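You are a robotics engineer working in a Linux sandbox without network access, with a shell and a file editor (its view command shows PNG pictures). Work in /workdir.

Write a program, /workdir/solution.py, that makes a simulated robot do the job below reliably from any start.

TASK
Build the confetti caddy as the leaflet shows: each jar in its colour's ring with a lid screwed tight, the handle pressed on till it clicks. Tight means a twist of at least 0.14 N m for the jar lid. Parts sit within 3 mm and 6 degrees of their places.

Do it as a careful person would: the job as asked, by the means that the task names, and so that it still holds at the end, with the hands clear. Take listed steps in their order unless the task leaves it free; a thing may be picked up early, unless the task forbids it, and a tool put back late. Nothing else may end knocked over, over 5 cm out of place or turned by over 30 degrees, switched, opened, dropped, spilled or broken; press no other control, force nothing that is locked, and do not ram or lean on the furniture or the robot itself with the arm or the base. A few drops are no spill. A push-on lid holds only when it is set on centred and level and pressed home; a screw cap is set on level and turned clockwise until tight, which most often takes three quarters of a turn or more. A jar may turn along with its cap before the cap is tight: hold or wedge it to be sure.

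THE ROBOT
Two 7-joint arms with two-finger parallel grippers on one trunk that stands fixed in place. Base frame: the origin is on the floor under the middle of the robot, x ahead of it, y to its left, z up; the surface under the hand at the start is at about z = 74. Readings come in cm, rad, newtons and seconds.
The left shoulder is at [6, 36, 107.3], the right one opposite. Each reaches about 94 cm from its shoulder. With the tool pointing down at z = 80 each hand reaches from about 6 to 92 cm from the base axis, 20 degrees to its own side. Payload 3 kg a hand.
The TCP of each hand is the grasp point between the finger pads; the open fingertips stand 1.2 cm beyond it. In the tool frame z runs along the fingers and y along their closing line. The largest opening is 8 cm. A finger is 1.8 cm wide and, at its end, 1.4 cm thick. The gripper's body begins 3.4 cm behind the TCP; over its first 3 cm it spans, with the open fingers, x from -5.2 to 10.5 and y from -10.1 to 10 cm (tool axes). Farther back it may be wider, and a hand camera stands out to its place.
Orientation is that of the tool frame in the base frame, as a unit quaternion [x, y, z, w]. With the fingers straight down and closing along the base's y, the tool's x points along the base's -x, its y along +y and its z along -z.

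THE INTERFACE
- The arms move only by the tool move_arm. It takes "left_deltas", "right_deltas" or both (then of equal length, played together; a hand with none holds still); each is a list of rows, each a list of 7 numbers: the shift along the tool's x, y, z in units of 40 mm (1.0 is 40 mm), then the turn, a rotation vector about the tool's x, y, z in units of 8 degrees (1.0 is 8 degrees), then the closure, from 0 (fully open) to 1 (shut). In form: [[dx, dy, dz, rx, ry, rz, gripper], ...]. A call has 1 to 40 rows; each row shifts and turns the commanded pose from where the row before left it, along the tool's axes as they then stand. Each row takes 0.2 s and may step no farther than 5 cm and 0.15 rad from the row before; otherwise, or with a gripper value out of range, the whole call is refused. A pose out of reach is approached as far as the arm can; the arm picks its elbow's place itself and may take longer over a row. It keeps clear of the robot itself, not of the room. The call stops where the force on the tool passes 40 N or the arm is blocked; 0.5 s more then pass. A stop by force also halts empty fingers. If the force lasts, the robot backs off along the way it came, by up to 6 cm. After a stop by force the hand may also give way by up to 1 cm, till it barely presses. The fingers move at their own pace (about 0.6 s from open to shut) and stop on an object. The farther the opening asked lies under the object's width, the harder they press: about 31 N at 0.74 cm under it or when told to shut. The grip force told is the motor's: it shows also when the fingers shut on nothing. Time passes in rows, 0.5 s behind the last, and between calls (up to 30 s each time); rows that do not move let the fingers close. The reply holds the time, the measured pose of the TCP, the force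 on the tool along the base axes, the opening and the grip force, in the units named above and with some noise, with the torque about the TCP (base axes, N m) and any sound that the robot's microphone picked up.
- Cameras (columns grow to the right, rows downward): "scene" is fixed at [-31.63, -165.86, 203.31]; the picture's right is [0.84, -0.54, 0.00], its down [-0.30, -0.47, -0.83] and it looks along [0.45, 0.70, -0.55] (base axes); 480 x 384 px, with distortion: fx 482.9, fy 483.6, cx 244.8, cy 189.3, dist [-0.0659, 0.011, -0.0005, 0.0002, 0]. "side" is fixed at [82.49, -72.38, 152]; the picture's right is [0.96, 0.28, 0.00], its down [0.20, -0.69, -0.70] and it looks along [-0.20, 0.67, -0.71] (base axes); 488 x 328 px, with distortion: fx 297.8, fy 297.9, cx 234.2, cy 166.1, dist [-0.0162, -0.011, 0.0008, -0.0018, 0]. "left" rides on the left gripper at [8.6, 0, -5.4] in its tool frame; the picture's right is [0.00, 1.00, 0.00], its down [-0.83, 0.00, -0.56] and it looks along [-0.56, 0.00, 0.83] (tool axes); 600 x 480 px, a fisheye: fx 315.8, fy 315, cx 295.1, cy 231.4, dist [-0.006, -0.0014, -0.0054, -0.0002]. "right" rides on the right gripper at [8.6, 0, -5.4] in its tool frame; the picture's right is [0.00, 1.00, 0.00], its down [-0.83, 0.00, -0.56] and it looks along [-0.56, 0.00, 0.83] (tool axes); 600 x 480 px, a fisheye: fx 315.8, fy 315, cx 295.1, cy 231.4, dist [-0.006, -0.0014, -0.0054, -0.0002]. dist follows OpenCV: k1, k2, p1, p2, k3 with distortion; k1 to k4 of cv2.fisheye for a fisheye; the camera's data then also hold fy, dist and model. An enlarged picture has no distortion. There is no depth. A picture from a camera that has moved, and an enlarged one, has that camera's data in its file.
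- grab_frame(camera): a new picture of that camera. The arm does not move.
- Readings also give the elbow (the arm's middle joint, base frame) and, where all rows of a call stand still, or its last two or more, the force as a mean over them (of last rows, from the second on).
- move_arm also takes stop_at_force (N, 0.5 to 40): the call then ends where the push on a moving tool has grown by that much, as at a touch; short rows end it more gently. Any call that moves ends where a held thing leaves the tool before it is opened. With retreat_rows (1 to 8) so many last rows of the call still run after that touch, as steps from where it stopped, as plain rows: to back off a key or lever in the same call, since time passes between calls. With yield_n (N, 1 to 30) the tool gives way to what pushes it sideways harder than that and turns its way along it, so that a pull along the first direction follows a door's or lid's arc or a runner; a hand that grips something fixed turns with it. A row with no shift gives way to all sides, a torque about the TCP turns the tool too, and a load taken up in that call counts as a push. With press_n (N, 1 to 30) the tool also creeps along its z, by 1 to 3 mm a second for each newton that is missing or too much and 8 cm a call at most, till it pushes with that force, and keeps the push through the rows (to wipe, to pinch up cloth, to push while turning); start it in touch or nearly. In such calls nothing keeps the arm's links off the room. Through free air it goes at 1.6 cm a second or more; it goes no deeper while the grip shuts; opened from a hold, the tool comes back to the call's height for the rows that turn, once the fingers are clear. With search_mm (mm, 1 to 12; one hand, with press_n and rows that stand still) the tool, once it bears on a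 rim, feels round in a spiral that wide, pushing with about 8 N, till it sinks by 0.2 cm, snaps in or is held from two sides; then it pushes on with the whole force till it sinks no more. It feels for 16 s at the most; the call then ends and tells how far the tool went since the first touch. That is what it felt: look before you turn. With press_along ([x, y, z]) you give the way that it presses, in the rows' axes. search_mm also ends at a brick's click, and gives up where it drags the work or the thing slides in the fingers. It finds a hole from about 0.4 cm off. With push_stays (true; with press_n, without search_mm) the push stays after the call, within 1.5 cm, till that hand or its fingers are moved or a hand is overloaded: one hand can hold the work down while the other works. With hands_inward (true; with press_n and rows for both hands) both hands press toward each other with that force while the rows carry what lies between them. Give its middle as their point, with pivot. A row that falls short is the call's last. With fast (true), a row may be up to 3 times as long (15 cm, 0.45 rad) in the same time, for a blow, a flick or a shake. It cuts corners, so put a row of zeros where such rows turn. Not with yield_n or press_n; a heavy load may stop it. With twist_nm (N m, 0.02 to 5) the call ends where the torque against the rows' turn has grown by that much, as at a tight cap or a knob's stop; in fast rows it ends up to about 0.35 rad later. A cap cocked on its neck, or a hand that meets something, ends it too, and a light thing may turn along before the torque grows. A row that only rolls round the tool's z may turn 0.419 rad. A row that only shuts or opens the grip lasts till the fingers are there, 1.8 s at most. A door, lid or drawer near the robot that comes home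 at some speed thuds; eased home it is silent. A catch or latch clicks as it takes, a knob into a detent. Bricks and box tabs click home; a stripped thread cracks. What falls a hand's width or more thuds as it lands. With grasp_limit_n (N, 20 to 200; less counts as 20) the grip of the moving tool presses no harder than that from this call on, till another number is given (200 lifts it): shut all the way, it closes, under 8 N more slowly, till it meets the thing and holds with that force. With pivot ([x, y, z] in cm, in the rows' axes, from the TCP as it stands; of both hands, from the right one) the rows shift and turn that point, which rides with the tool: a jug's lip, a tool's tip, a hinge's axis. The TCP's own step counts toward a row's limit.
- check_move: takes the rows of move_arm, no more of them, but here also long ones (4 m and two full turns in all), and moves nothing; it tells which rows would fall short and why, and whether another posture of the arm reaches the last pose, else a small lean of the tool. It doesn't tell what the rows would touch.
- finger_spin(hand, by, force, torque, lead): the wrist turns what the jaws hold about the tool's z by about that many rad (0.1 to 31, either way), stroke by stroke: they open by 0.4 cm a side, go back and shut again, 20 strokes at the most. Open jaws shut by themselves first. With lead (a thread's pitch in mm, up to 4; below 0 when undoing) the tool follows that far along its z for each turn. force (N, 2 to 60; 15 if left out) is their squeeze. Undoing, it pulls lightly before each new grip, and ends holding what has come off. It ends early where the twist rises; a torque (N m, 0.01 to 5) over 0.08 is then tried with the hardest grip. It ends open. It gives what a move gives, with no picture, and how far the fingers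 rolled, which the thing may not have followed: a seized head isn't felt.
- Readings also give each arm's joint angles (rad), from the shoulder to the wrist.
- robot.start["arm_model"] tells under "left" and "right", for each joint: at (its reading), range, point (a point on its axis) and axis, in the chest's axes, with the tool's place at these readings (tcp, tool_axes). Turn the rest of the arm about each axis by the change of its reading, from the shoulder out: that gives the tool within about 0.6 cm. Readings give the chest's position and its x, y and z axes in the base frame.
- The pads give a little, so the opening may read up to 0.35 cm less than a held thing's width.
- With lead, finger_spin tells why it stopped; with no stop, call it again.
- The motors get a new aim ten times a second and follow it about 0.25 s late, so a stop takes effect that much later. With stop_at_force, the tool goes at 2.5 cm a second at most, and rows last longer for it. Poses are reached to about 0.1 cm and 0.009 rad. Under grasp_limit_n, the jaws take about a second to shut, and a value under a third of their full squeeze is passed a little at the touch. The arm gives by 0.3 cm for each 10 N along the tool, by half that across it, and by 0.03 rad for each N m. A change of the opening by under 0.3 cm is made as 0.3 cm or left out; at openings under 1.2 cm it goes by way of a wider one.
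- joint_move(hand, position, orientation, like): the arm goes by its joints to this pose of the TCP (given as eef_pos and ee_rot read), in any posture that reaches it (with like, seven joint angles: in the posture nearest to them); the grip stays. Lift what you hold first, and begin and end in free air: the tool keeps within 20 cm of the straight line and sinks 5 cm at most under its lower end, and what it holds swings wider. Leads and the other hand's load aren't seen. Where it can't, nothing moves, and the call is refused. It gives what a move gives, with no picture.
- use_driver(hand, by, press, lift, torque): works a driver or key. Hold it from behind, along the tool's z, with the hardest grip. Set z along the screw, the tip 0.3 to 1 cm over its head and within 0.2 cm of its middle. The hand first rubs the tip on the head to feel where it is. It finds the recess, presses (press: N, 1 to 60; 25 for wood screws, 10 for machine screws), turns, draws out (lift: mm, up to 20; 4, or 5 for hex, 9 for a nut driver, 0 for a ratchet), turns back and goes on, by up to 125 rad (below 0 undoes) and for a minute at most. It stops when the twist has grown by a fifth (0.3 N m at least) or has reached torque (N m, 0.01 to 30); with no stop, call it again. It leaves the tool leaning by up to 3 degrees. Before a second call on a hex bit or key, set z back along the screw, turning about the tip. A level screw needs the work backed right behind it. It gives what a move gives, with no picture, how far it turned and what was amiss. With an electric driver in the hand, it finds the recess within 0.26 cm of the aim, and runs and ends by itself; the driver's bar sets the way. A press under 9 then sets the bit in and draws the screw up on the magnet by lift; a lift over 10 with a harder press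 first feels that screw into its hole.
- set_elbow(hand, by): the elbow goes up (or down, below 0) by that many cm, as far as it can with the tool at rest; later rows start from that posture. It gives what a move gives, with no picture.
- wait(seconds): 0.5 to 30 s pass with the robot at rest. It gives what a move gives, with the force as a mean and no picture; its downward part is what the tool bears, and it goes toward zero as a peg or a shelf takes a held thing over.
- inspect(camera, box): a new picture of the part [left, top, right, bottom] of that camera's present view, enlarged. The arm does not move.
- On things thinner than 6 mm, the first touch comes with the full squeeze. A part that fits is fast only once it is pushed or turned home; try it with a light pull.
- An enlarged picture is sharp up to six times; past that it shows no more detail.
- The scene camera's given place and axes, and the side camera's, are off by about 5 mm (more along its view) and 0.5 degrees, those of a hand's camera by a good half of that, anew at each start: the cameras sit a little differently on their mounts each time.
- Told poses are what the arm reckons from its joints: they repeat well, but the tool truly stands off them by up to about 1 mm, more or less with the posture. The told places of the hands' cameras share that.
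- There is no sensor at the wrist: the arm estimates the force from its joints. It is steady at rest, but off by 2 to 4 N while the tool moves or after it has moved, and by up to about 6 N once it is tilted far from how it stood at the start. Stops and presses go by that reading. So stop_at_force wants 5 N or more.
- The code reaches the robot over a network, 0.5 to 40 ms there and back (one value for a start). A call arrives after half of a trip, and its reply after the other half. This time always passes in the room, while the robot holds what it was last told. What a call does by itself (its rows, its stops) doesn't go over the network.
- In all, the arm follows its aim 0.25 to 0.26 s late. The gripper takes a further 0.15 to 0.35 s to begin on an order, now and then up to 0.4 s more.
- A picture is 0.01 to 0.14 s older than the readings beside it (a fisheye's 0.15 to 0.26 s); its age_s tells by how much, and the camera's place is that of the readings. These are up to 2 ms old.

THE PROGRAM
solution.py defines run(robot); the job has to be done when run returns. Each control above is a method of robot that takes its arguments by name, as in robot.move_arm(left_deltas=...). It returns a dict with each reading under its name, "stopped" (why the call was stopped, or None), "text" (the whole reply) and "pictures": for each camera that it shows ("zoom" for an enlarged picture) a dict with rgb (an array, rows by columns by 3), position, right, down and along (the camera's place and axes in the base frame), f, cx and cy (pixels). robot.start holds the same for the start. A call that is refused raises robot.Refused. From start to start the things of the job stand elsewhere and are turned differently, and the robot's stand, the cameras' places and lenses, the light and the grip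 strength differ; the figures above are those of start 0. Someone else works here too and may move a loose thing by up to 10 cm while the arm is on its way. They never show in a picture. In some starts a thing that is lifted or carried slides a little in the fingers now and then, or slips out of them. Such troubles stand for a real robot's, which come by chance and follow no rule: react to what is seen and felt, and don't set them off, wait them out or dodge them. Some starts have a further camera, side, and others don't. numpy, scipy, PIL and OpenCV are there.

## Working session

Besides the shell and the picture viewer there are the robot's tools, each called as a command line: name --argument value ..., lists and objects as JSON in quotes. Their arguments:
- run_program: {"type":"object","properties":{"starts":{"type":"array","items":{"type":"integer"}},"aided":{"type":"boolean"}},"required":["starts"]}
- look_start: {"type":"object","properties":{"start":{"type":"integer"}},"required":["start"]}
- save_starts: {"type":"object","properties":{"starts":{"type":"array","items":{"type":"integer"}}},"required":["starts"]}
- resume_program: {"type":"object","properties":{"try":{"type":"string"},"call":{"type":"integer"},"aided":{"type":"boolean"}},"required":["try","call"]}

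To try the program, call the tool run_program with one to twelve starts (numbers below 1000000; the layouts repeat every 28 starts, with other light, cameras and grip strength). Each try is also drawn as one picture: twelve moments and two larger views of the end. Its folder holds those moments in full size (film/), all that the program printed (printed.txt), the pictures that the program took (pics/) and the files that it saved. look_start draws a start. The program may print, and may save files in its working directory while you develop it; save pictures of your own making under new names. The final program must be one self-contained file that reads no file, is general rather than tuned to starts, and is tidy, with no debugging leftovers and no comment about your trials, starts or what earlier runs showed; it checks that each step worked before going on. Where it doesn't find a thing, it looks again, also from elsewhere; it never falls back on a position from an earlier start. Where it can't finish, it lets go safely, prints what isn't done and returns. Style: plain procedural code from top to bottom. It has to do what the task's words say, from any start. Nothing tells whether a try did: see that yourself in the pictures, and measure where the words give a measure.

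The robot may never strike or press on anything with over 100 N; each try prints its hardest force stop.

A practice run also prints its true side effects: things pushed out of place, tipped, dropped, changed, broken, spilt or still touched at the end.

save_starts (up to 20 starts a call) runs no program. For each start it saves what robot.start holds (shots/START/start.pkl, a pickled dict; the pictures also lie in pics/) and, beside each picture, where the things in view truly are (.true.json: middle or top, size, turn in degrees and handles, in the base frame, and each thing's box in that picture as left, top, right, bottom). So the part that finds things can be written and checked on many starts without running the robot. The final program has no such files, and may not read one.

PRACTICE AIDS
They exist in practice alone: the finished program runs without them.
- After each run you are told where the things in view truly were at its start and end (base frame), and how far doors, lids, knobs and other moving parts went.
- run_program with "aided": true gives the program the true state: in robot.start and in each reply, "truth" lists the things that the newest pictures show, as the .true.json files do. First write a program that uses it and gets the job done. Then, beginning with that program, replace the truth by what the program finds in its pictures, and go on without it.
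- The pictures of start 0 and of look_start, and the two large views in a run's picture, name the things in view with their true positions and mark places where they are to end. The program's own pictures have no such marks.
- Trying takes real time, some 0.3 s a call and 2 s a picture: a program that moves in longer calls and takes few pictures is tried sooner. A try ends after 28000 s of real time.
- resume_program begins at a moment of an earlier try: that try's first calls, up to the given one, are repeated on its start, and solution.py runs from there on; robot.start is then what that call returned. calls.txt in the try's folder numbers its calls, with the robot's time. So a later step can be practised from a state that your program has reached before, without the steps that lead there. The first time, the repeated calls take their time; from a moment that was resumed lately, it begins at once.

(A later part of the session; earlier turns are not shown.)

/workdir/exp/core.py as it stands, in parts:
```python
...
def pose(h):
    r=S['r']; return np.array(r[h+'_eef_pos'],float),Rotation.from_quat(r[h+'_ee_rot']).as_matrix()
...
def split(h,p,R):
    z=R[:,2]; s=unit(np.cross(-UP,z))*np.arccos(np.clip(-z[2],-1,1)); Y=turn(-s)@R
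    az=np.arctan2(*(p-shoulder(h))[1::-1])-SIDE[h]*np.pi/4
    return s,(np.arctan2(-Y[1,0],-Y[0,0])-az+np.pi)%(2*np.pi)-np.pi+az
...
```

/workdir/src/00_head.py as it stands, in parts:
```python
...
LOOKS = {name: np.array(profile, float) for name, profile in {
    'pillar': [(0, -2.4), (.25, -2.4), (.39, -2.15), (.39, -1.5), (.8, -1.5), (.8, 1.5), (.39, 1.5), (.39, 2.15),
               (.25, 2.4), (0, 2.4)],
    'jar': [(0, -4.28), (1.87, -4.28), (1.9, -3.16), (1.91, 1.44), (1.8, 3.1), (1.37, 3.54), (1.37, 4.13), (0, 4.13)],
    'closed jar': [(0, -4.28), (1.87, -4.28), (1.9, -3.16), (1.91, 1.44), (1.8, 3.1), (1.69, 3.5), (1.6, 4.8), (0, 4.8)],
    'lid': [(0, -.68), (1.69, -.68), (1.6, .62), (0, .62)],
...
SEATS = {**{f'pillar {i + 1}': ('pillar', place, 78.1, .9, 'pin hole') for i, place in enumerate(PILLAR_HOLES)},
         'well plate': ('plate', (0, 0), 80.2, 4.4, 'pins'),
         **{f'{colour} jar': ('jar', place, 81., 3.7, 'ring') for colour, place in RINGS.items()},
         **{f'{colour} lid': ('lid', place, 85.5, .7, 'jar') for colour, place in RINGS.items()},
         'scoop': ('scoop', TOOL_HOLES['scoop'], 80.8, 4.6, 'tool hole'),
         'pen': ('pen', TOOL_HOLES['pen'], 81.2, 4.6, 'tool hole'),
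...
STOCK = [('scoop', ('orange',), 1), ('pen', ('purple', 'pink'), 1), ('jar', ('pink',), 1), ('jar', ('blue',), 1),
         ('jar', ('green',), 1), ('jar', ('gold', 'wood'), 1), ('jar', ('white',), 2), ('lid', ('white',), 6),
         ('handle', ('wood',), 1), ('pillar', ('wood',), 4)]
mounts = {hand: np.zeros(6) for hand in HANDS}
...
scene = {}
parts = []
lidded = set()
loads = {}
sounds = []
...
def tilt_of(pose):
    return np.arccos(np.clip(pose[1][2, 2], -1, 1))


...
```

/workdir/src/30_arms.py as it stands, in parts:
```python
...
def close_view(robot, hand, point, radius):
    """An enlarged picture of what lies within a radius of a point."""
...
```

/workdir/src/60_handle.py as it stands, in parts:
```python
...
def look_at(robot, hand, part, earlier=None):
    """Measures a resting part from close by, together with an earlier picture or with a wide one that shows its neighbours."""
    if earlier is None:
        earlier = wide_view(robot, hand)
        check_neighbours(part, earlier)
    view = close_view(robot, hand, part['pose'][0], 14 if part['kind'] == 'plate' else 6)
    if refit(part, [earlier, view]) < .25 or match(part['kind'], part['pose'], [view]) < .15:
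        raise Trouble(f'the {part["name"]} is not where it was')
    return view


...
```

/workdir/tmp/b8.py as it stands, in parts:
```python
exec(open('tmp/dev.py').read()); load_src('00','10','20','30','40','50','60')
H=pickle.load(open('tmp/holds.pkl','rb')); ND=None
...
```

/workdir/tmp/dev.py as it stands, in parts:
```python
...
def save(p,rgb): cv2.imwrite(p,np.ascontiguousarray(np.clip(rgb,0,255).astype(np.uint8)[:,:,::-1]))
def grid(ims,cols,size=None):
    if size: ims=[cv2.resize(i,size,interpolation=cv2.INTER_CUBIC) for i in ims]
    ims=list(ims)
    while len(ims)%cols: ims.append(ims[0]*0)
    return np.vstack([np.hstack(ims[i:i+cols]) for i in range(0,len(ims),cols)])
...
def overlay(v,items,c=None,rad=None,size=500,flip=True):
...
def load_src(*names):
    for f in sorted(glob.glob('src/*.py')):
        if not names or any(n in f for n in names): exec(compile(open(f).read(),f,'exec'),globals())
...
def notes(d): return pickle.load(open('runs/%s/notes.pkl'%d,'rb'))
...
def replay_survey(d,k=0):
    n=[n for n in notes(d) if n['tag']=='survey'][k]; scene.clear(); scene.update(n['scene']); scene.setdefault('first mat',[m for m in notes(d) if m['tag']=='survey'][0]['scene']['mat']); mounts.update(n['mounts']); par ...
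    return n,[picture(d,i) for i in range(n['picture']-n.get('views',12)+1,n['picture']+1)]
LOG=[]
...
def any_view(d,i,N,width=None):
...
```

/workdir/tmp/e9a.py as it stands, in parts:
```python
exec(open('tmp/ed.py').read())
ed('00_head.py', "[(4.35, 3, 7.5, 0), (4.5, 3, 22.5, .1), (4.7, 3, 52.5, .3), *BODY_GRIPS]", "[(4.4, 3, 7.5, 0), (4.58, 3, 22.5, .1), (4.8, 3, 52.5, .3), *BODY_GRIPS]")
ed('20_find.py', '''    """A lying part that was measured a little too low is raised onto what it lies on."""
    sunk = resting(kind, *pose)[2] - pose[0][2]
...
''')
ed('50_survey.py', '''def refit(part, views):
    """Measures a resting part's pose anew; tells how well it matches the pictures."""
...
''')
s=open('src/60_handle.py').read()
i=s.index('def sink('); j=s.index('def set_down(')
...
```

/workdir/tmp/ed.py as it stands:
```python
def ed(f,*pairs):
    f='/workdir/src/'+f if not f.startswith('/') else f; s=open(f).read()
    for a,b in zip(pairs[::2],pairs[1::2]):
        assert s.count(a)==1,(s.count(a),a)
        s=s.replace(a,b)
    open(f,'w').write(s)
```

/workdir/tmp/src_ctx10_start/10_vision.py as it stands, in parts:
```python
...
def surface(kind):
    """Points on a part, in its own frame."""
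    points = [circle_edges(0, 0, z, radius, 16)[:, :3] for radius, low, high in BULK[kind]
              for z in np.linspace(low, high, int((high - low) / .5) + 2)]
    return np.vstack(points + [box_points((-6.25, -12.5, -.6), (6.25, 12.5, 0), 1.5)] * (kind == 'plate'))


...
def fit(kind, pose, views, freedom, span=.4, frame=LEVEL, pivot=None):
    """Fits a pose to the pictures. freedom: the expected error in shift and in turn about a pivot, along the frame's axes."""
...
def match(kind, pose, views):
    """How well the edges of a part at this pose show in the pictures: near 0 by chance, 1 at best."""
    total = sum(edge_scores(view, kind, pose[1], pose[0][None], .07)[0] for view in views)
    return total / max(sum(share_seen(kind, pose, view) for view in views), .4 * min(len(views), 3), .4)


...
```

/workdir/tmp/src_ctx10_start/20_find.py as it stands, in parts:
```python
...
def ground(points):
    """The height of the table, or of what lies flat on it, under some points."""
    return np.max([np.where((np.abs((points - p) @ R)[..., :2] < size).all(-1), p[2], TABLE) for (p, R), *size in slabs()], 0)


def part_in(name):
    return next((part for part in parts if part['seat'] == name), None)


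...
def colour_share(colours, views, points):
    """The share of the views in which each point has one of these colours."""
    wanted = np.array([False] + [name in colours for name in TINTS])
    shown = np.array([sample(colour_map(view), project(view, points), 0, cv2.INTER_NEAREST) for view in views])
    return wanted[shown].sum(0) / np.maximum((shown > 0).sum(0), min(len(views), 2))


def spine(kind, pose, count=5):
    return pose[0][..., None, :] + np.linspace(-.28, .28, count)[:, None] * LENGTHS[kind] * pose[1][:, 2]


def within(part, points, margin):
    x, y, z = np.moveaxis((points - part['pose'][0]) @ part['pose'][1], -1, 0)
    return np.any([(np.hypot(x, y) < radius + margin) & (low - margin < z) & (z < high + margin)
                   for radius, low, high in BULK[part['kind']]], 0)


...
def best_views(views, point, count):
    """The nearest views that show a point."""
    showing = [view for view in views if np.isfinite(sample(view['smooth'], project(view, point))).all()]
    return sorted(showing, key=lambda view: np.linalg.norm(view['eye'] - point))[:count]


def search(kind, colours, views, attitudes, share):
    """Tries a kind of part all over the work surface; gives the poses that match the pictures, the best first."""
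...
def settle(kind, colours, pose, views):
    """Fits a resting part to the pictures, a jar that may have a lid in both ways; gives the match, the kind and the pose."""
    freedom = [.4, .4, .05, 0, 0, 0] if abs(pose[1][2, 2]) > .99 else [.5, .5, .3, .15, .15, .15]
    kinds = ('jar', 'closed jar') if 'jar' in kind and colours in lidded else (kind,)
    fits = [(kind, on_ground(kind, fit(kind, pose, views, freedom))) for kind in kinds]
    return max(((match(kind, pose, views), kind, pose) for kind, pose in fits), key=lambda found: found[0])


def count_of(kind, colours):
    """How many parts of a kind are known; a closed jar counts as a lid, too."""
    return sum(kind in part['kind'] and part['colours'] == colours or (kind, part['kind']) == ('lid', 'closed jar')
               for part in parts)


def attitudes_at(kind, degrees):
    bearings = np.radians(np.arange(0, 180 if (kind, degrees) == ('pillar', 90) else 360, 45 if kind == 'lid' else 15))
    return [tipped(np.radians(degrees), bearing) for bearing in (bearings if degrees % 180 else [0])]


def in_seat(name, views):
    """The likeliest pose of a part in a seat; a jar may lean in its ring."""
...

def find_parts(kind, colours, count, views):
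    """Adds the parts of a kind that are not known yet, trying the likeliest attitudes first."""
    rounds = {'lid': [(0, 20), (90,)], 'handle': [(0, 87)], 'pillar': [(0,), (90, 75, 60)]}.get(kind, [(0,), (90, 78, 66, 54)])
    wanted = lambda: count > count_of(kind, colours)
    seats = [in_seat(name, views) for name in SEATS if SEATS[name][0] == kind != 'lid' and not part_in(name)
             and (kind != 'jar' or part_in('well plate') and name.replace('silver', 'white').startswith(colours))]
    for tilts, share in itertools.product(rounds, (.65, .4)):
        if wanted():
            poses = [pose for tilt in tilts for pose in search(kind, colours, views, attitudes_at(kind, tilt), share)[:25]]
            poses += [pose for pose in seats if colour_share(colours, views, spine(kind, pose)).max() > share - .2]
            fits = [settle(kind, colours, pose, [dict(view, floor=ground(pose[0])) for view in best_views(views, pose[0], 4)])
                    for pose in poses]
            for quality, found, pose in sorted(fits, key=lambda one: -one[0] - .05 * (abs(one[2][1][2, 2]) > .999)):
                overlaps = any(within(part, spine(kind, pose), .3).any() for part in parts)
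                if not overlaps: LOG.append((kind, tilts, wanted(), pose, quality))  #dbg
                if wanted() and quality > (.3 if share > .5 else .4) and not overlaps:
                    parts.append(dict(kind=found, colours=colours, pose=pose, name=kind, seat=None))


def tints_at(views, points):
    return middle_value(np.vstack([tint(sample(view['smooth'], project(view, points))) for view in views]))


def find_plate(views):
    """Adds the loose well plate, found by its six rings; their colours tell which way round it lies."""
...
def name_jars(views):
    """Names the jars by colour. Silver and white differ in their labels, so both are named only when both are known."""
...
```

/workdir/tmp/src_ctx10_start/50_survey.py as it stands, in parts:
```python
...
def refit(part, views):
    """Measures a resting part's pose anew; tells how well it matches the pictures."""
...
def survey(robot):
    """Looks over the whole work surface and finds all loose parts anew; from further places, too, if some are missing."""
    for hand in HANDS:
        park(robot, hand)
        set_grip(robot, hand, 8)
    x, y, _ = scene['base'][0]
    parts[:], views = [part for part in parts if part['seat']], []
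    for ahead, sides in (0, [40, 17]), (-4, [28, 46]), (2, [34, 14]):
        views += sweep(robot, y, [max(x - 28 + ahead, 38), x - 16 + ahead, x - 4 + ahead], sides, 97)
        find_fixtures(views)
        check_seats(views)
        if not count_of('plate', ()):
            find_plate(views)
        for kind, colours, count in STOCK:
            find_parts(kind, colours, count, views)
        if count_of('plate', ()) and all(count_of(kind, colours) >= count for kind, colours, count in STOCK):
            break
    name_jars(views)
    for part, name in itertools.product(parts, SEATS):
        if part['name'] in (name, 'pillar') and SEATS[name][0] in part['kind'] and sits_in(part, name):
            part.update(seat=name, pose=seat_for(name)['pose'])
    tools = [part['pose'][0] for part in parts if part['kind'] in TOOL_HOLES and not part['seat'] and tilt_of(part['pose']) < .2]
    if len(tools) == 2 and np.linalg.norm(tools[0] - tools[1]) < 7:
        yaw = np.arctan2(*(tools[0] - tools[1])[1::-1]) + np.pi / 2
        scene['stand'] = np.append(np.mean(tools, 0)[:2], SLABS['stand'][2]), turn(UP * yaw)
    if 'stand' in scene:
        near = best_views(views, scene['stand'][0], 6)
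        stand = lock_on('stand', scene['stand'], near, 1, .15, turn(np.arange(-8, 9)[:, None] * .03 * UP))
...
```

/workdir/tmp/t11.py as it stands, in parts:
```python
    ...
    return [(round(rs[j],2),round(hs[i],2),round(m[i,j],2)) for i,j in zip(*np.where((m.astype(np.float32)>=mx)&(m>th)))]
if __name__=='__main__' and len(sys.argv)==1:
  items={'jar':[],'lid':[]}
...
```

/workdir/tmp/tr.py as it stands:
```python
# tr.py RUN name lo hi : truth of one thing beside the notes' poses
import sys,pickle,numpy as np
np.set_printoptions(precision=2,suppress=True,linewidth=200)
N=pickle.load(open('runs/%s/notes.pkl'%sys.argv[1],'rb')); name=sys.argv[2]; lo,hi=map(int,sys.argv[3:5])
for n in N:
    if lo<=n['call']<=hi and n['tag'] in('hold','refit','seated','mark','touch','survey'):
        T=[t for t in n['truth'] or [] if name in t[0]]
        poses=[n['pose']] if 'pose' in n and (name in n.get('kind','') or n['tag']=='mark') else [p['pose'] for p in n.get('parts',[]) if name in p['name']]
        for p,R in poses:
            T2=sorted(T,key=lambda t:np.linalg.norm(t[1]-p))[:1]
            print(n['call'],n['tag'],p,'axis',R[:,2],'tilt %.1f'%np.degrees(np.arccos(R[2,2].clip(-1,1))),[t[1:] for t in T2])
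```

```bash
cd /workdir && python - <<'E'
exec(open('tmp/ed.py').read())
ed('00_head.py','''parts = []
''','''parts = []
first_look = dict(views=[], parts=[])
''')
ed('20_find.py','''def find_parts(kind, colours, count, views):''','''def look_alike(kind, pose, quality):
    """Whether something in the room looked like this part already at the first look round, when no part was there."""
    views = [dict(view, floor=ground(pose[0])) for view in best_views(first_look['views'], pose[0], 4)]
    vacant = not any(within(part, spine(kind, pose), .5).any() for part in first_look['parts'])
    return bool(views) and vacant and settle(kind, (), pose, views)[0] > .7 * quality


def find_parts(kind, colours, count, views):''',
'''                if wanted() and quality > (.3 if share > .5 else .4) and not overlaps:''',
'''                if wanted() and quality > (.3 if share > .5 else .4) and not overlaps and not look_alike(found, pose, quality):''')
ed('50_survey.py','''        if count_of('plate', ()) and all(count_of(kind, colours) >= count for kind, colours, count in STOCK):
            break
''','''        if count_of('plate', ()) and all(count_of(kind, colours) >= count for kind, colours, count in STOCK):
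            if not first_look['views']:
                first_look.update(views=views, parts=[dict(part) for part in parts])
            break
''')
E
cat > tmp/rs.py <<'E'
# rs.py RUN call [v]: the survey that ended at or after this call, anew with the present code
exec(open('tmp/dev.py').read()); load_src('00','10','20','30','40','50','60','70')
def resurvey(d,call,verbose=False):
    S=[n for n in notes(d) if n['tag']=='survey']; k=next(i for i,n in enumerate(S) if n['call']>=call)
    n0,v0=replay_survey(d,0); first_look.update(views=v0,parts=list(n0['parts']))
    n,allviews=replay_survey(d,k); old=list(parts); b=scene['base'][0]*[1,1,0]
    if k==0: first_look.update(views=[],parts=[])
    lidded.clear(); lidded.update(p['colours'] for m in S[:k+2] for p in m['parts'] if p['kind']=='closed jar'); lidded.update((m['name'].split()[0].replace('silver','white'),)+(('wood',) if 'gold' in m['name'] else ()) for m in notes(d) if m['tag']=='way' and 0 and m['call']<call)
    lidded.update((m['way']['stop']['name'].split()[0].replace('silver','white'),)+(('wood',) if 'gold' in m['way']['stop']['name'] else ()) for m in notes(d) if m['tag']=='way' and m['way']['stop']['mark']=='jar' and m['call']<n['call'])
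    parts[:]=[p for p in old if p['seat']]; LOG.clear(); t=time.time()
    for m in range(12,len(allviews)+1,12):
        views=allviews[:m]
        if not count_of('plate',()): find_plate(views)
        for kind,colours,count in STOCK: find_parts(kind,colours,count,views)
        if all(count_of(kind, colours) >= count for kind, colours, count in STOCK): break
    name_jars(views)
    txt=lambda p:'%s %s %d'%(p['kind'] if 'jar' not in p['kind'] else p['name']+'*'*('closed' in p['kind']),(p['pose'][0]-b).round(1).tolist(),np.degrees(tilt_of(p['pose'])))
    differs=lambda A,B:[txt(p) for p in A if not any(p['kind']==q['kind'] and np.linalg.norm(p['pose'][0]-q['pose'][0])<.5 for q in B)]
    print(d,n['call'],'views',m,'%.0fs'%(time.time()-t),'gone',differs(old,parts),'new',differs(parts,old),'missing',[kind for kind,c,m in STOCK if count_of(kind,c)<m],flush=True)
    if verbose:
        for l in LOG:
            if l[0]==verbose and l[4]>.2: print('   ',l[1],l[2],(l[3][0]-b).round(1),l[3][1][:,2].round(2),'%.2f'%l[4])
    return n,views
if __name__=='__main__' and len(sys.argv)>2: resurvey(sys.argv[1],int(sys.argv[2]),sys.argv[3] if len(sys.argv)>3 else False)
E
python tmp/rs.py 034_start25 350 pillar | head -30
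```

```text
034_start25 357 views 12 53s gone ['pillar [-15.3, 39.3, 76.6] 59'] new [] missing ['pillar']
    (0,) True [-15.7  39.3  78.5] [0. 0. 1.] 0.30
    (0,) True [-15.9  33.8  78.5] [0. 0. 1.] 0.25
    (0,) True [-15.9  33.8  78.5] [0. 0. 1.] 0.25
    (0,) True [-16.3  39.3  78.5] [0. 0. 1.] 0.22
    (90, 75, 60) True [-15.3  39.3  76.6] [-0.86 -0.04  0.51] 0.33
    (90, 75, 60) True [-15.3  39.3  76.6] [-0.87 -0.01  0.5 ] 0.31
    (90, 75, 60) True [-8.  39.5 76.3] [-0.63 -0.6   0.49] 0.29
    (90, 75, 60) True [-3.6  9.7 77.4] [-0.73  0.68 -0.01] 0.29
    (90, 75, 60) True [  1.3 -11.8  76. ] [-0.67  0.69  0.29] 0.28
    (90, 75, 60) True [-8.6 24.6 76.3] [-0.29  0.95  0.11] 0.27
    (90, 75, 60) True [-3.6  9.7 77.6] [ 0.73 -0.67  0.11] 0.27
    (90, 75, 60) True [-8.  39.6 76.5] [-0.64 -0.53  0.55] 0.26
    (90, 75, 60) True [-3.5 10.  77.4] [-0.82  0.57  0.01] 0.26
    (90, 75, 60) True [-5.5 11.2 77. ] [ 0.02  0.99 -0.14] 0.23
    (90, 75, 60) True [-8.  20.8 75.5] [1.   0.01 0.02] 0.22
    (90, 75, 60) True [-3.9  9.2 78.1] [ 0.43 -0.78  0.46] 0.22
    (90, 75, 60) True [-8.7 21.7 76.3] [-0.06  0.88  0.47] 0.21
    (90, 75, 60) True [-8.  40.3 75.5] [ 1.   -0.01  0.01] 0.21
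    (90, 75, 60) True [-15.3  39.3  76.6] [-0.86 -0.04  0.51] 0.33
    (90, 75, 60) True [-15.3  39.3  76.6] [-0.87 -0.01  0.5 ] 0.31
    (90, 75, 60) True [ 1.2 11.8 76. ] [-0.66 -0.68  0.32] 0.31
    (90, 75, 60) True [-3.6  9.7 77.4] [-0.73  0.68 -0.01] 0.29
    (90, 75, 60) True [  1.3 -11.8  76. ] [-0.67  0.69  0.29] 0.28
    (90, 75, 60) True [-8.6 24.6 76.3] [-0.29  0.95  0.11] 0.27
    (90, 75, 60) True [-3.6  9.7 77.6] [ 0.73 -0.67  0.11] 0.27
    (90, 75, 60) True [-3.5 10.  77.4] [-0.82  0.57  0.01] 0.26
    (90, 75, 60) True [ 1.1 28.4 78.1] [-0.82  0.24  0.52] 0.26
    (90, 75, 60) True [ 1.  30.1 77.7] [-0.56 -0.78  0.27] 0.23
    (90, 75, 60) True [-5.9  5.6 77.4] [-0.01  1.    0.04] 0.23
```

```bash
cd /workdir && python - <<'E'
exec(open('tmp/ed.py').read())
s=open('src/20_find.py').read()
a=s.index('def look_alike'); b=s.index('def tints_at')
s=s[:a]+'''def plausible(kind, pose, quality):
    """Whether a part can be at a pose: not inside something else, nor where the bare room looked like it from the first."""
    points, axis = pose[0] + surface(kind) @ pose[1].T, spine(kind, pose)
    if any(within(part, axis, .3).any() for part in parts) or tilt_of(pose) > .35 and (points[:, 2] < ground(points) - .3).mean() > .25:
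        return False
    views = [dict(view, floor=ground(pose[0])) for view in best_views(first_look['views'], pose[0], 4)]
    return not views or any(within(part, axis, .5).any() for part in first_look['parts']) or settle(kind, (), pose, views)[0] < .7 * quality


def find_parts(kind, colours, count, views, least):
    """Adds the parts of a kind that are not known yet. Unusual attitudes are tried only while no clear match is found."""
    rounds = {'lid': [(0, 20), (45, 70, 90)], 'handle': [(0, 87), (70, 105)], 'pillar': [(0,), (90, 75, 60)]}
    wanted, fits = lambda: count > count_of(kind, colours), []
    seats = [in_seat(name, views) for name in SEATS if SEATS[name][0] == kind != 'lid' and not part_in(name)
             and (kind != 'jar' or part_in('well plate') and name.replace('silver', 'white').startswith(colours))]

    def take_best(least):
        for merit, quality, found, pose in sorted(fits, key=lambda one: -one[0]):
            if wanted() and merit > least and plausible(found, pose, quality):
                LOG.append((kind, merit, quality, pose))  #dbg
                parts.append(dict(kind=found, colours=colours, pose=pose, name=kind, seat=None))

    for tilts, share in itertools.product(rounds.get(kind, [(0,), (90, 78, 66, 54), (42, 30, 18)]), (.65, .4)):
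        if wanted():
            poses = [pose for tilt in tilts for pose in search(kind, colours, views, attitudes_at(kind, tilt), share)[:25]]
            for pose in poses + [pose for pose in seats if colour_share(colours, views, spine(kind, pose)).max() > share - .2]:
                near = [dict(view, floor=ground(pose[0])) for view in best_views(views, pose[0], 4)]
                quality, found, pose = settle(kind, colours, pose, near)
                doubts = (share < .5) + sum(np.linalg.norm(pose[0] - place) < .7 for place in misses)
                fits.append((quality + .05 * (tilt_of(pose) < .04) - .1 * doubts, quality, found, pose))
            take_best(.45)
    take_best(least)


'''+s[b:]
open('src/20_find.py','w').write(s)
ed('00_head.py','''first_look = dict(views=[], parts=[])
''','''first_look = dict(views=[], parts=[])
misses = []
''')
ed('50_survey.py','''    for ahead, sides in (0, [40, 17]), (-4, [28, 46]), (2, [34, 14]):''','''    for ahead, sides, least in (0, [40, 17], .34), (-4, [28, 46], .29), (2, [34, 14], .23):''',
'find_parts(kind, colours, count, views)','find_parts(kind, colours, count, views, least)')
ed('60_handle.py','''    view = close_view(robot, hand, part['pose'][0], 14 if part['kind'] == 'plate' else 6)
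    if refit(part, [earlier, view]) < .25 or match(part['kind'], part['pose'], [view]) < .15:
''','''    place = part['pose'][0]
    view = close_view(robot, hand, place, 14 if part['kind'] == 'plate' else 6)
    if refit(part, [earlier, view]) < .25 or match(part['kind'], part['pose'], [view]) < .15:
        misses.append(part.get('first place', place))
''')
ed('/workdir/tmp/rs.py','find_parts(kind,colours,count,views)','find_parts(kind,colours,count,views,[.34,.29,.23][m//12-1])',
'''            if l[0]==verbose and l[4]>.2: print('   ',l[1],l[2],(l[3][0]-b).round(1),l[3][1][:,2].round(2),'%.2f'%l[4])''',
'''            if l[0]==verbose or verbose=='all' and l[0]!='plate': print('   ',l[0],(l[3][0]-b).round(1),l[3][1][:,2].round(2),'%.2f %.2f'%l[1:3])''')
E
sed -i "s/misses.append(part.get('first place', place))/misses.append(place)/" src/60_handle.py
cat > tmp/rs2.py <<'E'
import sys; argv=sys.argv[1:]; sys.argv=sys.argv[:1]
exec(open('tmp/rs.py').read())
import multiprocessing as mp
cv2.setNumThreads(1)
def job(a):
    d,c=a.split(':'); resurvey(d.replace('_','_start'),int(c))
with mp.Pool(2,maxtasksperchild=1) as p: p.map(job,argv,1)
E
export OMP_NUM_THREADS=1; time python tmp/rs2.py 034_17:412 034_17:617 034_17:1070 034_18:1385 034_18:1931 034_19:451 034_19:836 034_26:641 034_26:870 034_26:1068 2>&1 | cut -c1-250
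```

```text
034_start17 679 views 36 54s gone ['lid [16.1, -26.3, 74.8] 19'] new ['lid [14.5, -46.6, 75.7] 46'] missing []
034_start17 475 views 36 74s gone ['lid [13.8, -37.9, 75.4] 27'] new ['lid [14.6, -35.4, 75.7] 46'] missing []
034_start17 1134 views 36 52s gone ['lid [13.6, -36.8, 75.6] 24'] new ['lid [14.5, -46.4, 75.7] 46', 'blue jar [12.8, 8.5, 76.5] 90'] missing []
034_start18 1457 views 36 43s gone ['lid [16.2, -41.0, 74.6] 26'] new ['lid [-13.8, -37.4, 76.8] 53'] missing ['jar']
034_start18 1994 views 36 33s gone ['lid [-5.1, -12.2, 81.7] 100'] new ['lid [14.9, -37.4, 75.7] 45'] missing ['jar']
034_start19 478 views 12 45s gone ['lid [16.1, -40.6, 74.7] 26'] new ['lid [14.7, -37.8, 75.7] 44'] missing []
034_start19 863 views 12 26s gone ['lid [15.9, -29.1, 74.8] 26'] new ['lid [14.8, -33.8, 75.7] 46'] missing []
034_start26 668 views 12 21s gone ['lid [15.9, -38.5, 74.8] 26'] new ['lid [-3.7, -3.3, 82.0] 89'] missing []
034_start26 897 views 12 21s gone ['lid [16.3, -26.6, 74.7] 22'] new ['lid [14.8, -29.8, 75.7] 45'] missing []
034_start26 1097 views 12 21s gone [] new [] missing []
real	3m29.446s
user	6m34.108s
sys	0m1.707s
```

```bash
cd /workdir && python - <<'E'
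exec(open('tmp/dev.py').read()); load_src('00','10','20')
for d,lo,hi in [('034_start18',500,1500),('034_start19',400,900),('034_start26',600,1340),('034_start17',400,700)]:
    print(d)
    for n in notes(d):
        if lo<n['call']<hi:
            if n['tag']=='survey':
                b=n['scene']['base'][0]*[1,1,0]
                print('  c%d pic%d'%(n['call'],n['picture']),' '.join(p['name'][:3]+'L'*('closed' in p['kind'])+'F'*bool(p.get('fast'))+'?'*(not p['seat']) for p in n['parts'] if 'jar' in p['kind']),'lids',[(p['pose'][0]-b).round().astype(int).tolist() for p in n['parts'] if p['kind']=='lid' and (p['pose'][0][2]>76 or p['pose'][0][0]-b[0]>12)])
            elif n['tag']=='way': print('     c%d'%n['call'],n['name'],'>',n['way']['stop'].get('name'))
            elif n['tag'] in('trouble','drop'): print('     c%d'%n['call'],n.get('text','DROP')[:60])
E
```

```text
034_start18
  c535 pic252 pin gre gol whi sil lids []
     c535 lid > pink lid
     c548 DROP
     c549 the left arm did not get to its aim: the held thing left the
  c619 pic292 pin gre gol whi sil lids [[-1, 12, 81]]
     c619 lid > None
     c638 lid > pink lid
     c689 lid > green lid
     c702 the right arm did not get to its aim: stopped in row 16 (rig
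  c764 pic353 pinLF gre gol whi sil lids []
     c764 lid > green lid
     c777 DROP
     c778 the right arm did not get to its aim: the held thing left th
  c840 pic393 pinLF gre gol whi sil lids [[-1, -11, 81]]
     c840 lid > None
     c859 lid > green lid
     c887 the lid did not go home
  c963 pic444 pinLF gre gol whi sil lids []
     c963 lid > white lid
     c992 the lid did not go home
  c1063 pic489 pinLF gre gol whi sil lids []
     c1063 lid > white lid
     c1092 the lid did not go home
  c1163 pic534 pinLF gre gol whi sil lids []
     c1163 lid > white lid
     c1192 the lid did not go home
  c1258 pic577 pinLF gre gol whi sil lids [[16, -27, 75]]
     c1258 lid > white lid
     c1288 the lid did not go home
  c1363 pic622 pinLF gre gol whi sil lids [[17, -49, 75]]
     c1363 lid > gold lid
     c1385 DROP
     c1386 the right arm did not get to its aim: the held thing left th
  c1457 pic665 pinLF gre whi sil golL lids [[16, -41, 75]]
034_start19
  c423 pic158 pinLF blu gre gol whi sil lids []
     c423 lid > blue lid
     c451 DROP
     c452 the right arm did not get to its aim: the held thing left th
  c478 pic177 pinLF gre gol whi sil blu? lids [[16, -41, 75]]
     c478 handle > None
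     c489 DROP
     c490 the handle did not come along
  c517 pic192 pinLF gre gol whi sil bluL? lids []
     c517 handle > None
     c536 no part for the blue jar is in sight and in reach
  c563 pic210 pinLF gre gol whi sil blu? lids [[15, -26, 75]]
     c563 no part for the blue jar is in sight and in reach
  c591 pic222 pinLF gre gol whi sil bluL? lids []
     c591 lid > green lid
     c643 lid > white lid
     c664 DROP
     c665 the right arm did not get to its aim: the held thing left th
  c693 pic256 pinLF greLF gol sil bluL? whiL? lids []
     c693 white jar > white jar
     c759 lid > gold lid
     c811 lid > silver lid
     c836 DROP
     c837 the right arm did not get to its aim: the held thing left th
  c863 pic309 pinLF greLF golLF whiLF blu? silL lids [[16, -29, 75]]
034_start26
  c608 pic236 pin blu gre gol whi sil? lids []
     c608 silver jar > silver jar
     c628 lid > pink lid
     c641 DROP
     c642 the left arm did not get to its aim: the held thing left the
  c668 pic259 pin blu gre gol whi sil lids [[16, -39, 75]]
     c668 lid > pink lid
     c690 DROP
     c691 the left arm did not get to its aim: the held thing left the
  c717 pic278 blu gre gol whi sil pinL? lids [[16, -39, 75]]
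     c717 pink jar > None
     c737 pink jar > pink jar
     c803 lid > blue lid
     c856 lid > green lid
     c870 DROP
     c871 the right arm did not get to its aim: the held thing left th
  c897 pic334 bluLF gre gol whi sil pinLF lids [[16, -27, 75]]
     c897 lid > green lid
     c957 lid > white lid
     c970 DROP
     c971 the left arm did not get to its aim: the held thing left the
  c997 pic365 bluLF greLF gol whi sil pinLF lids [[16, -27, 75]]
     c997 lid > white lid
     c1049 lid > gold lid
     c1068 DROP
     c1069 the gold jar did not come along
  c1097 pic398 bluLF greLF whiLF sil pinLF golL? lids []
     c1097 gold jar > None
     c1117 gold jar > gold jar
     c1183 lid > silver lid
     c1190 the lid is not where it was
  c1217 pic438 bluLF greLF whiLF sil pinLF golLF lids []
     c1217 lid > None
     c1236 lid > silver lid
     c1248 DROP
     c1249 the left arm did not get to its aim: the held thing left the
  c1275 pic460 bluLF greLF whiLF sil pinLF golLF lids []
     c1275 lid > silver lid
     c1310 the silver jar does not sit in the fingers as it should
034_start17
     c412 DROP
     c413 the left arm did not get to its aim: the held thing left the
  c475 pic195 blu gre gol whi sil pinL? lids [[14, -38, 75]]
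     c475 pink jar > pink jar
     c512 the pink jar did not come along
  c538 pic217 blu gre gol whi sil pinL lids []
     c588 lid > blue lid
     c617 the blue jar did not come along
  c679 pic271 gre gol whi sil pinLF blu? lids [[16, -26, 75]]
     c679 blue jar > None
     c690 the fingers missed the blue jar
```

```bash
cd /workdir && python tmp/notes.py 034_start18 840 995 way,refit,hold,mark,touch,search,trouble,caddy | grep -v " 96[0-9] \|^963" | cut -c1-190; python tmp/tr.py 034_start18 lid 840 890 | cut -c1-170
```

```text
840 1321s caddy plate d[0.   0.01 0.01] 0.0° q1.00 seen0.49 pic393 err[-0.03 -0.06 -0.81]
840 1321s refit closed jar d[-0.08 -0.02 -0.  ] 0.0° q0.48 seen1.00 pic393 err[-0.02  0.02 -0.01]
840 1321s refit jar d[0.03 0.04 0.01] 0.0° q0.52 seen1.00 pic393 err[ 0.01 -0.01 -0.  ]
840 1321s refit jar d[ 0.14  0.07 -0.01] 0.0° q0.67 seen0.90 pic393 err[ 0.01  0.   -0.02]
840 1321s refit jar d[ 0.04  0.05 -0.03] 0.0° q0.61 seen1.00 pic393 err[ 0.   -0.01 -0.04]
840 1321s refit jar d[ 0.16  0.08 -0.01] 0.0° q0.70 seen0.67 pic393 err[ 0.04  0.01 -0.02]
840 1321s way lid right cost 3.0 7/-75>7/0 to None arc 5 h0.9
845 1351s refit lid d[-0.06 -0.07 -0.  ] 0.0° q0.82 seen1.00 pic395
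847 1353s refit lid d[0.02 0.01 0.01] 0.0° q0.79 seen0.75 pic396
852 1361s hold lid d[0.08 0.02 0.01] 4.8° q0.80 seen0.81 pic397 [0.58 0.73 0.78 0.8  0.77 0.79]
854 1368s hold lid d[0. 0. 0.] 0.0° q0.76 seen0.81 pic398 [0.76 0.85 0.84 0.9  0.89 0.81]
856 1371s touch None left 0.22
859 1373s refit lid d[-0.08 -0.11 -0.01] 0.3° q0.90 seen1.00 pic399
859 1373s way lid right cost 0.7 0/0>0/0 to green lid arc 20 h0.8
863 1377s refit lid d[-0.02 -0.03 -0.02] 0.0° q0.76 seen1.00 pic401
865 1378s refit lid d[ 0.02  0.01 -0.04] 0.0° q0.80 seen1.00 pic402
870 1387s hold lid d[ 0.06 -0.01 -0.12] 1.1° q0.90 seen0.73 pic403 [0.67 0.81 0.9  0.81 0.86 0.9 ]
872 1395s hold lid d[0. 0. 0.] 0.0° q0.50 seen0.81 pic404 [0.5  0.57 0.58 0.6  0.63 0.61]
873 1395s caddy plate d[ 0.13 -0.01 -0.01] 0.0° q0.92 seen0.53 pic405 err[ 0.11 -0.07 -0.82]
873 1395s mark jar d[ 0.01  0.01 -0.  ] 0.0° q0.72 seen0.95 pic405 err[ 0.12 -0.06 -0.02]
875 1399s touch green lid left 0.71
878 1420s search green lid left 0.57
881 1440s search green lid left 0.58
884 1461s search green lid left 0.54
887 1481s search green lid left 0.55
887 1481s trouble text=the lid did not go home
891 1484s hold lid d[ 0.03 -0.05  0.02] 1.4° q0.51 seen0.81 pic406 [0.46 0.51 0.57 0.62 0.59 0.65]
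895 1496s hold lid d[ 0.04 -0.04  0.08] 1.8° q0.87 seen0.81 pic407 [0.63 0.87 0.82 0.86 0.79 0.72]
897 1502s touch None left -0.18
900 1504s refit lid d[ 0.12 -0.01  0.02] 0.1° q0.80 seen1.00 pic408
924 1527s caddy plate d[-0.09  0.   -0.01] 0.0° q0.99 seen0.46 pic420 err[ 0.02 -0.07 -0.83]
924 1527s refit closed jar d[-0.09 -0.    0.01] 0.0° q0.42 seen0.82 pic420 err[ 0.02 -0.07 -0.01]
924 1527s refit jar d[-0.08  0.08  0.03] 0.0° q0.51 seen0.81 pic420 err[-0.05  0.02  0.  ]
924 1527s refit jar d[0.09 0.04 0.  ] 0.0° q0.65 seen0.64 pic420 err[ 0.   -0.03 -0.02]
924 1527s refit jar d[ 0.02  0.06 -0.01] 0.0° q0.62 seen1.00 pic420 err[ 0.02 -0.02 -0.04]
924 1527s refit jar d[0.09 0.06 0.01] 0.0° q0.65 seen1.00 pic420 err[ 0.02 -0.02 -0.01]
944 1560s caddy plate d[ 0. -0. -0.] 0.0° q1.00 seen0.45 pic432 err[ 0.02 -0.07 -0.83]
944 1560s refit closed jar d[-0.09 -0.01  0.02] 0.0° q0.41 seen0.39 pic432 err[ 0.01 -0.07 -0.01]
944 1560s refit jar d[-0.08  0.07  0.01] 0.0° q0.52 seen0.93 pic432 err[-0.05  0.01 -0.01]
944 1560s refit jar d[0.09 0.04 0.  ] 0.0° q0.65 seen0.87 pic432 err[ 0.01 -0.03 -0.03]
944 1560s refit jar d[0.01 0.05 0.01] 0.0° q0.64 seen1.00 pic432 err[ 0.02 -0.03 -0.02]
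944 1560s refit jar d[0.08 0.06 0.01] 0.0° q0.66 seen1.00 pic432 err[ 0.01 -0.02 -0.01]
968 1615s refit lid d[ 0.09  0.09 -0.01] 0.0° q0.79 seen1.00 pic446
970 1616s refit lid d[ 0.04  0.   -0.02] 0.0° q0.80 seen1.00 pic447
975 1624s hold lid d[-0.    0.01 -0.02] 0.7° q0.86 seen0.78 pic448 [0.81 0.86 0.83 0.89 0.9  0.79]
977 1629s hold lid d[0. 0. 0.] 0.0° q0.54 seen0.76 pic449 [0.54 0.54 0.56 0.57 0.58 0.51]
978 1629s caddy plate d[ 0.01  0.05 -0.09] 0.0° q0.98 seen0.50 pic450 err[ 0.01 -0.04 -0.86]
978 1629s mark jar d[-0.01  0.06 -0.  ] 0.0° q0.59 seen0.94 pic450 err[-0.02  0.01 -0.06]
980 1633s touch white lid left 0.71
983 1653s search white lid left 0.63
986 1674s search white lid left 0.62
989 1694s search white lid left 0.64
992 1714s search white lid left 0.62
992 1714s trouble text=the lid did not go home
840 survey [ 55.16 -36.93  75.5 ] axis [0. 0. 1.] tilt 0.0 [([55.1, -36.9, 75.5], 75.0, 0)]
840 survey [ 61.8  -34.34  75.5 ] axis [0. 0. 1.] tilt 0.0 [([61.7, -34.3, 75.5], 47.0, 0)]
840 survey [ 47.05 -30.77  74.7 ] axis [0. 0. 1.] tilt 0.0 [([47.0, -30.7, 74.7], -38.0, 0)]
840 survey [ 62.22 -41.44  75.5 ] axis [0. 0. 1.] tilt 0.0 [([61.7, -34.3, 75.5], 47.0, 0)]
840 survey [ 67.52 -10.93  80.97] axis [0. 0. 1.] tilt 0.0 [([61.7, -34.3, 75.5], 47.0, 0)]
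845 refit [ 67.45 -11.    80.97] axis [-0.  0.  1.] tilt 0.0 [([61.7, -34.3, 75.5], 47.0, 0)]
847 refit [ 67.47 -10.99  80.98] axis [0. 0. 1.] tilt 0.0 [([61.7, -34.3, 75.5], 47.0, 0)]
852 hold [ 67.46 -10.96  86.91] axis [-0.08  0.04  1.  ] tilt 5.1 [([61.7, -34.3, 75.5], 47.0, 0)]
854 hold [53.4   0.44 78.09] axis [0. 0. 1.] tilt 0.3 [([47.0, -30.7, 74.7], -38.0, 0)]
859 refit [53.32  0.36 75.71] axis [-0.  0.  1.] tilt 0.0 [([47.0, -30.7, 74.7], -38.0, 0)]
863 refit [53.29  0.34 75.69] axis [ 0. -0.  1.] tilt 0.0 [([47.0, -30.7, 74.7], -38.0, 0)]
865 refit [53.31  0.34 75.66] axis [0. 0. 1.] tilt 0.0 [([47.0, -30.7, 74.7], -38.0, 0)]
870 hold [53.44  0.38 81.65] axis [-0.01 -0.01  1.  ] tilt 1.0 [([47.0, -30.7, 74.7], -38.0, 0)]
872 hold [72.2  -5.76 88.61] axis [0. 0. 1.] tilt 0.3 [([61.7, -34.3, 75.5], 47.0, 0)]
873 mark [72.42 -5.76 80.98] axis [0. 0. 1.] tilt 0.0 [([61.7, -34.3, 75.5], 47.0, 0)]
```

```bash
cd /workdir && python - <<'E'
exec(open('tmp/dev.py').read()); load_src('00','10','20')
d='034_start18'; N=notes(d); mounts.update([n for n in N if n['tag']=='survey'][0]['mounts'])
ims=[]
for i in 395,397,399,403,404,447:
    v=any_view(d,i,N); ims.append(overlay(v,[],size=400))
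d='034_start26'; N=notes(d)
for n in N:
    if 1275<n['call']<1312 and 'picture' in n and n['tag'] in('refit','hold','mark','touch','search','stroke'): print(n['call'],n['tag'],n['picture'],n.get('left'),n.get('quality'),n.get('drop'))
for i in 462,465,467:
    v=any_view(d,i,N); ims.append(overlay(v,[],size=400))
save('tmp/m.png',grid(ims,3))
E
```

```text
1280 refit 462 None 0.7584080100059509 None
1282 refit 463 None 0.7829530239105225 None
1287 hold 464 None 0.8265748291599507 None
1289 hold 465 None 0.7719908660771896 None
1290 mark 466 None 0.636005674920431 None
1292 touch 466 0.6263374726951128 None None
1295 search 466 0.5763374726951156 None None
1298 search 466 0.5563374726951196 None None
1301 search 466 0.5163374726951133 None None
1304 search 466 0.4963374726951173 None None
1305 stroke 466 None None 0.020000000000010232
1307 hold 467 None 0.34493882147992244 None
1310 hold 468 None 0.14113798334791852 None
```

View /workdir/tmp/m.png

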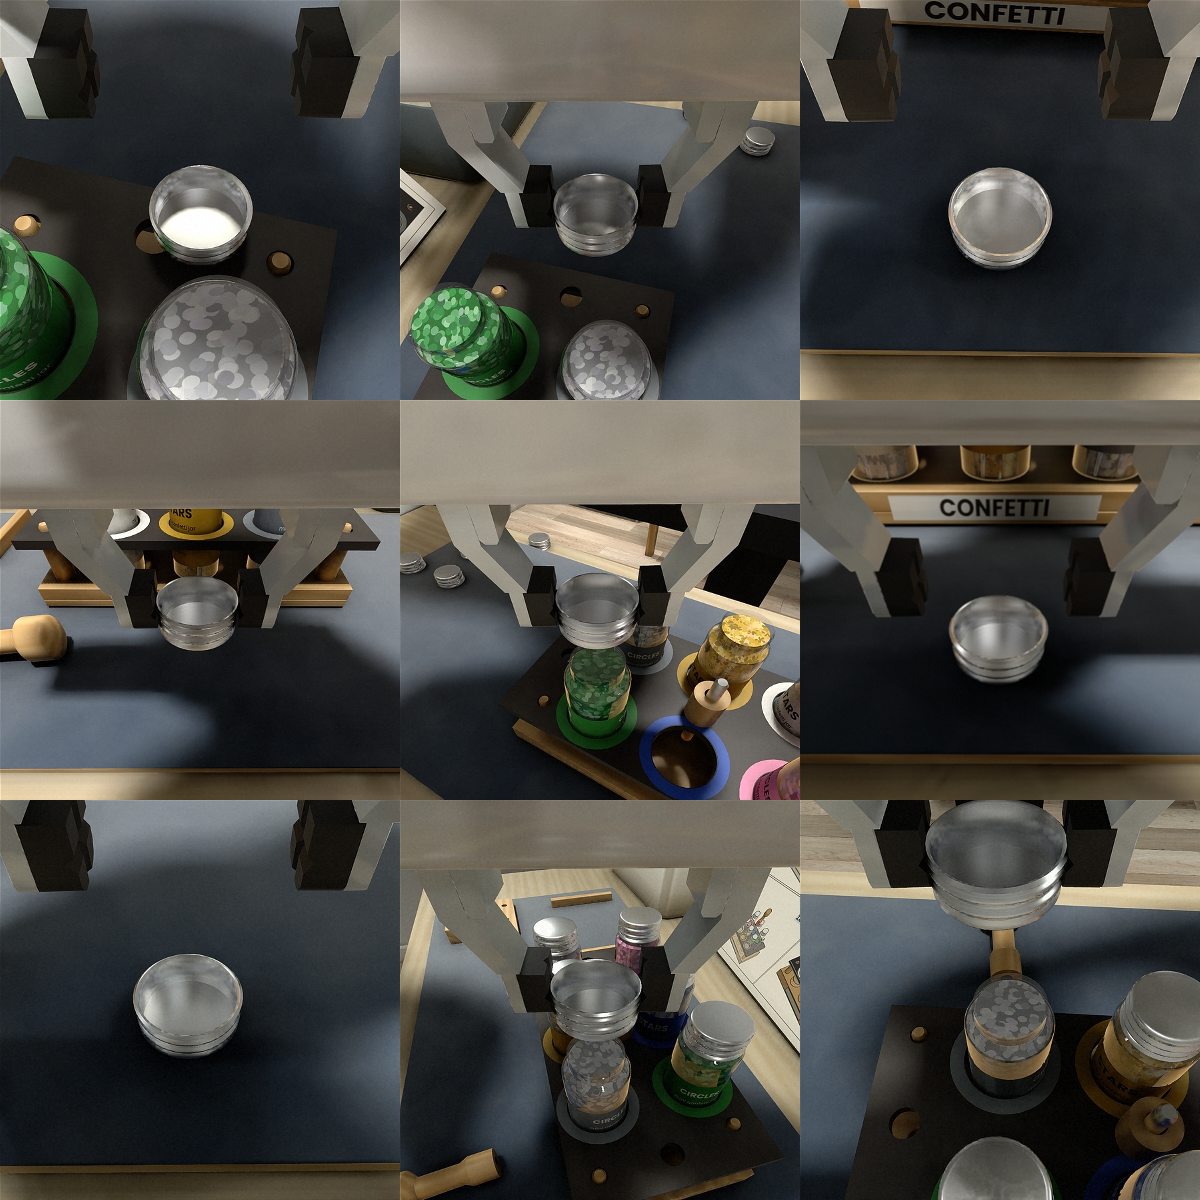

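```bash
cd /workdir && python - <<'E'
exec(open('tmp/dev.py').read()); load_src('00','10','20')
LOOKS['lid']=np.array([(0,.55),(1.55,.55),(1.57,-.68),(1.69,-.68),(1.6,.62),(0,.62)],float)
LOOKS['up']=np.array([(0,-.62),(1.6,-.62),(1.69,.68),(1.56,.68),(1.56,-.55),(0,-.55)],float)
ims=[]
for d,ii in ('034_start18',(395,399,447)),('034_start26',(462,463,456)):
    N=notes(d); mounts.update([n for n in N if n['tag']=='survey'][0]['mounts'])
    for i in ii:
        v=any_view(d,i,N); n=[n for n in N if n['tag']=='refit' and n['kind']=='lid' and n['picture']>=i][0]
        p=fit('up',n['pose'],[v],[.2,.2,.05,0,0,0],.2)
        print(i,p[0]-n['pose'][0],match('up',p,[v]),match('lid',n['pose'],[v]))
        ims.append(overlay(v,[('up',p)],c=p[0],rad=2.5,size=400))
save('tmp/m.png',grid(ims,3))
E
```

```text
395 [-0.02   0.023  0.004] 0.8856783509254456 0.8441225290298462
399 [-0.058 -0.001  0.012] 0.8909881114959717 0.9017306566238403
447 [-0.104 -0.026 -0.014] 0.7697288990020752 0.7986509203910828
462 [-0.111 -0.007 -0.008] 0.768912672996521 0.7849130630493164
463 [-0.141 -0.017 -0.004] 0.7354604601860046 0.7491900324821472
456 [-0.191 -0.075 -0.002] 0.8589259757370244 0.6800615512407744
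```

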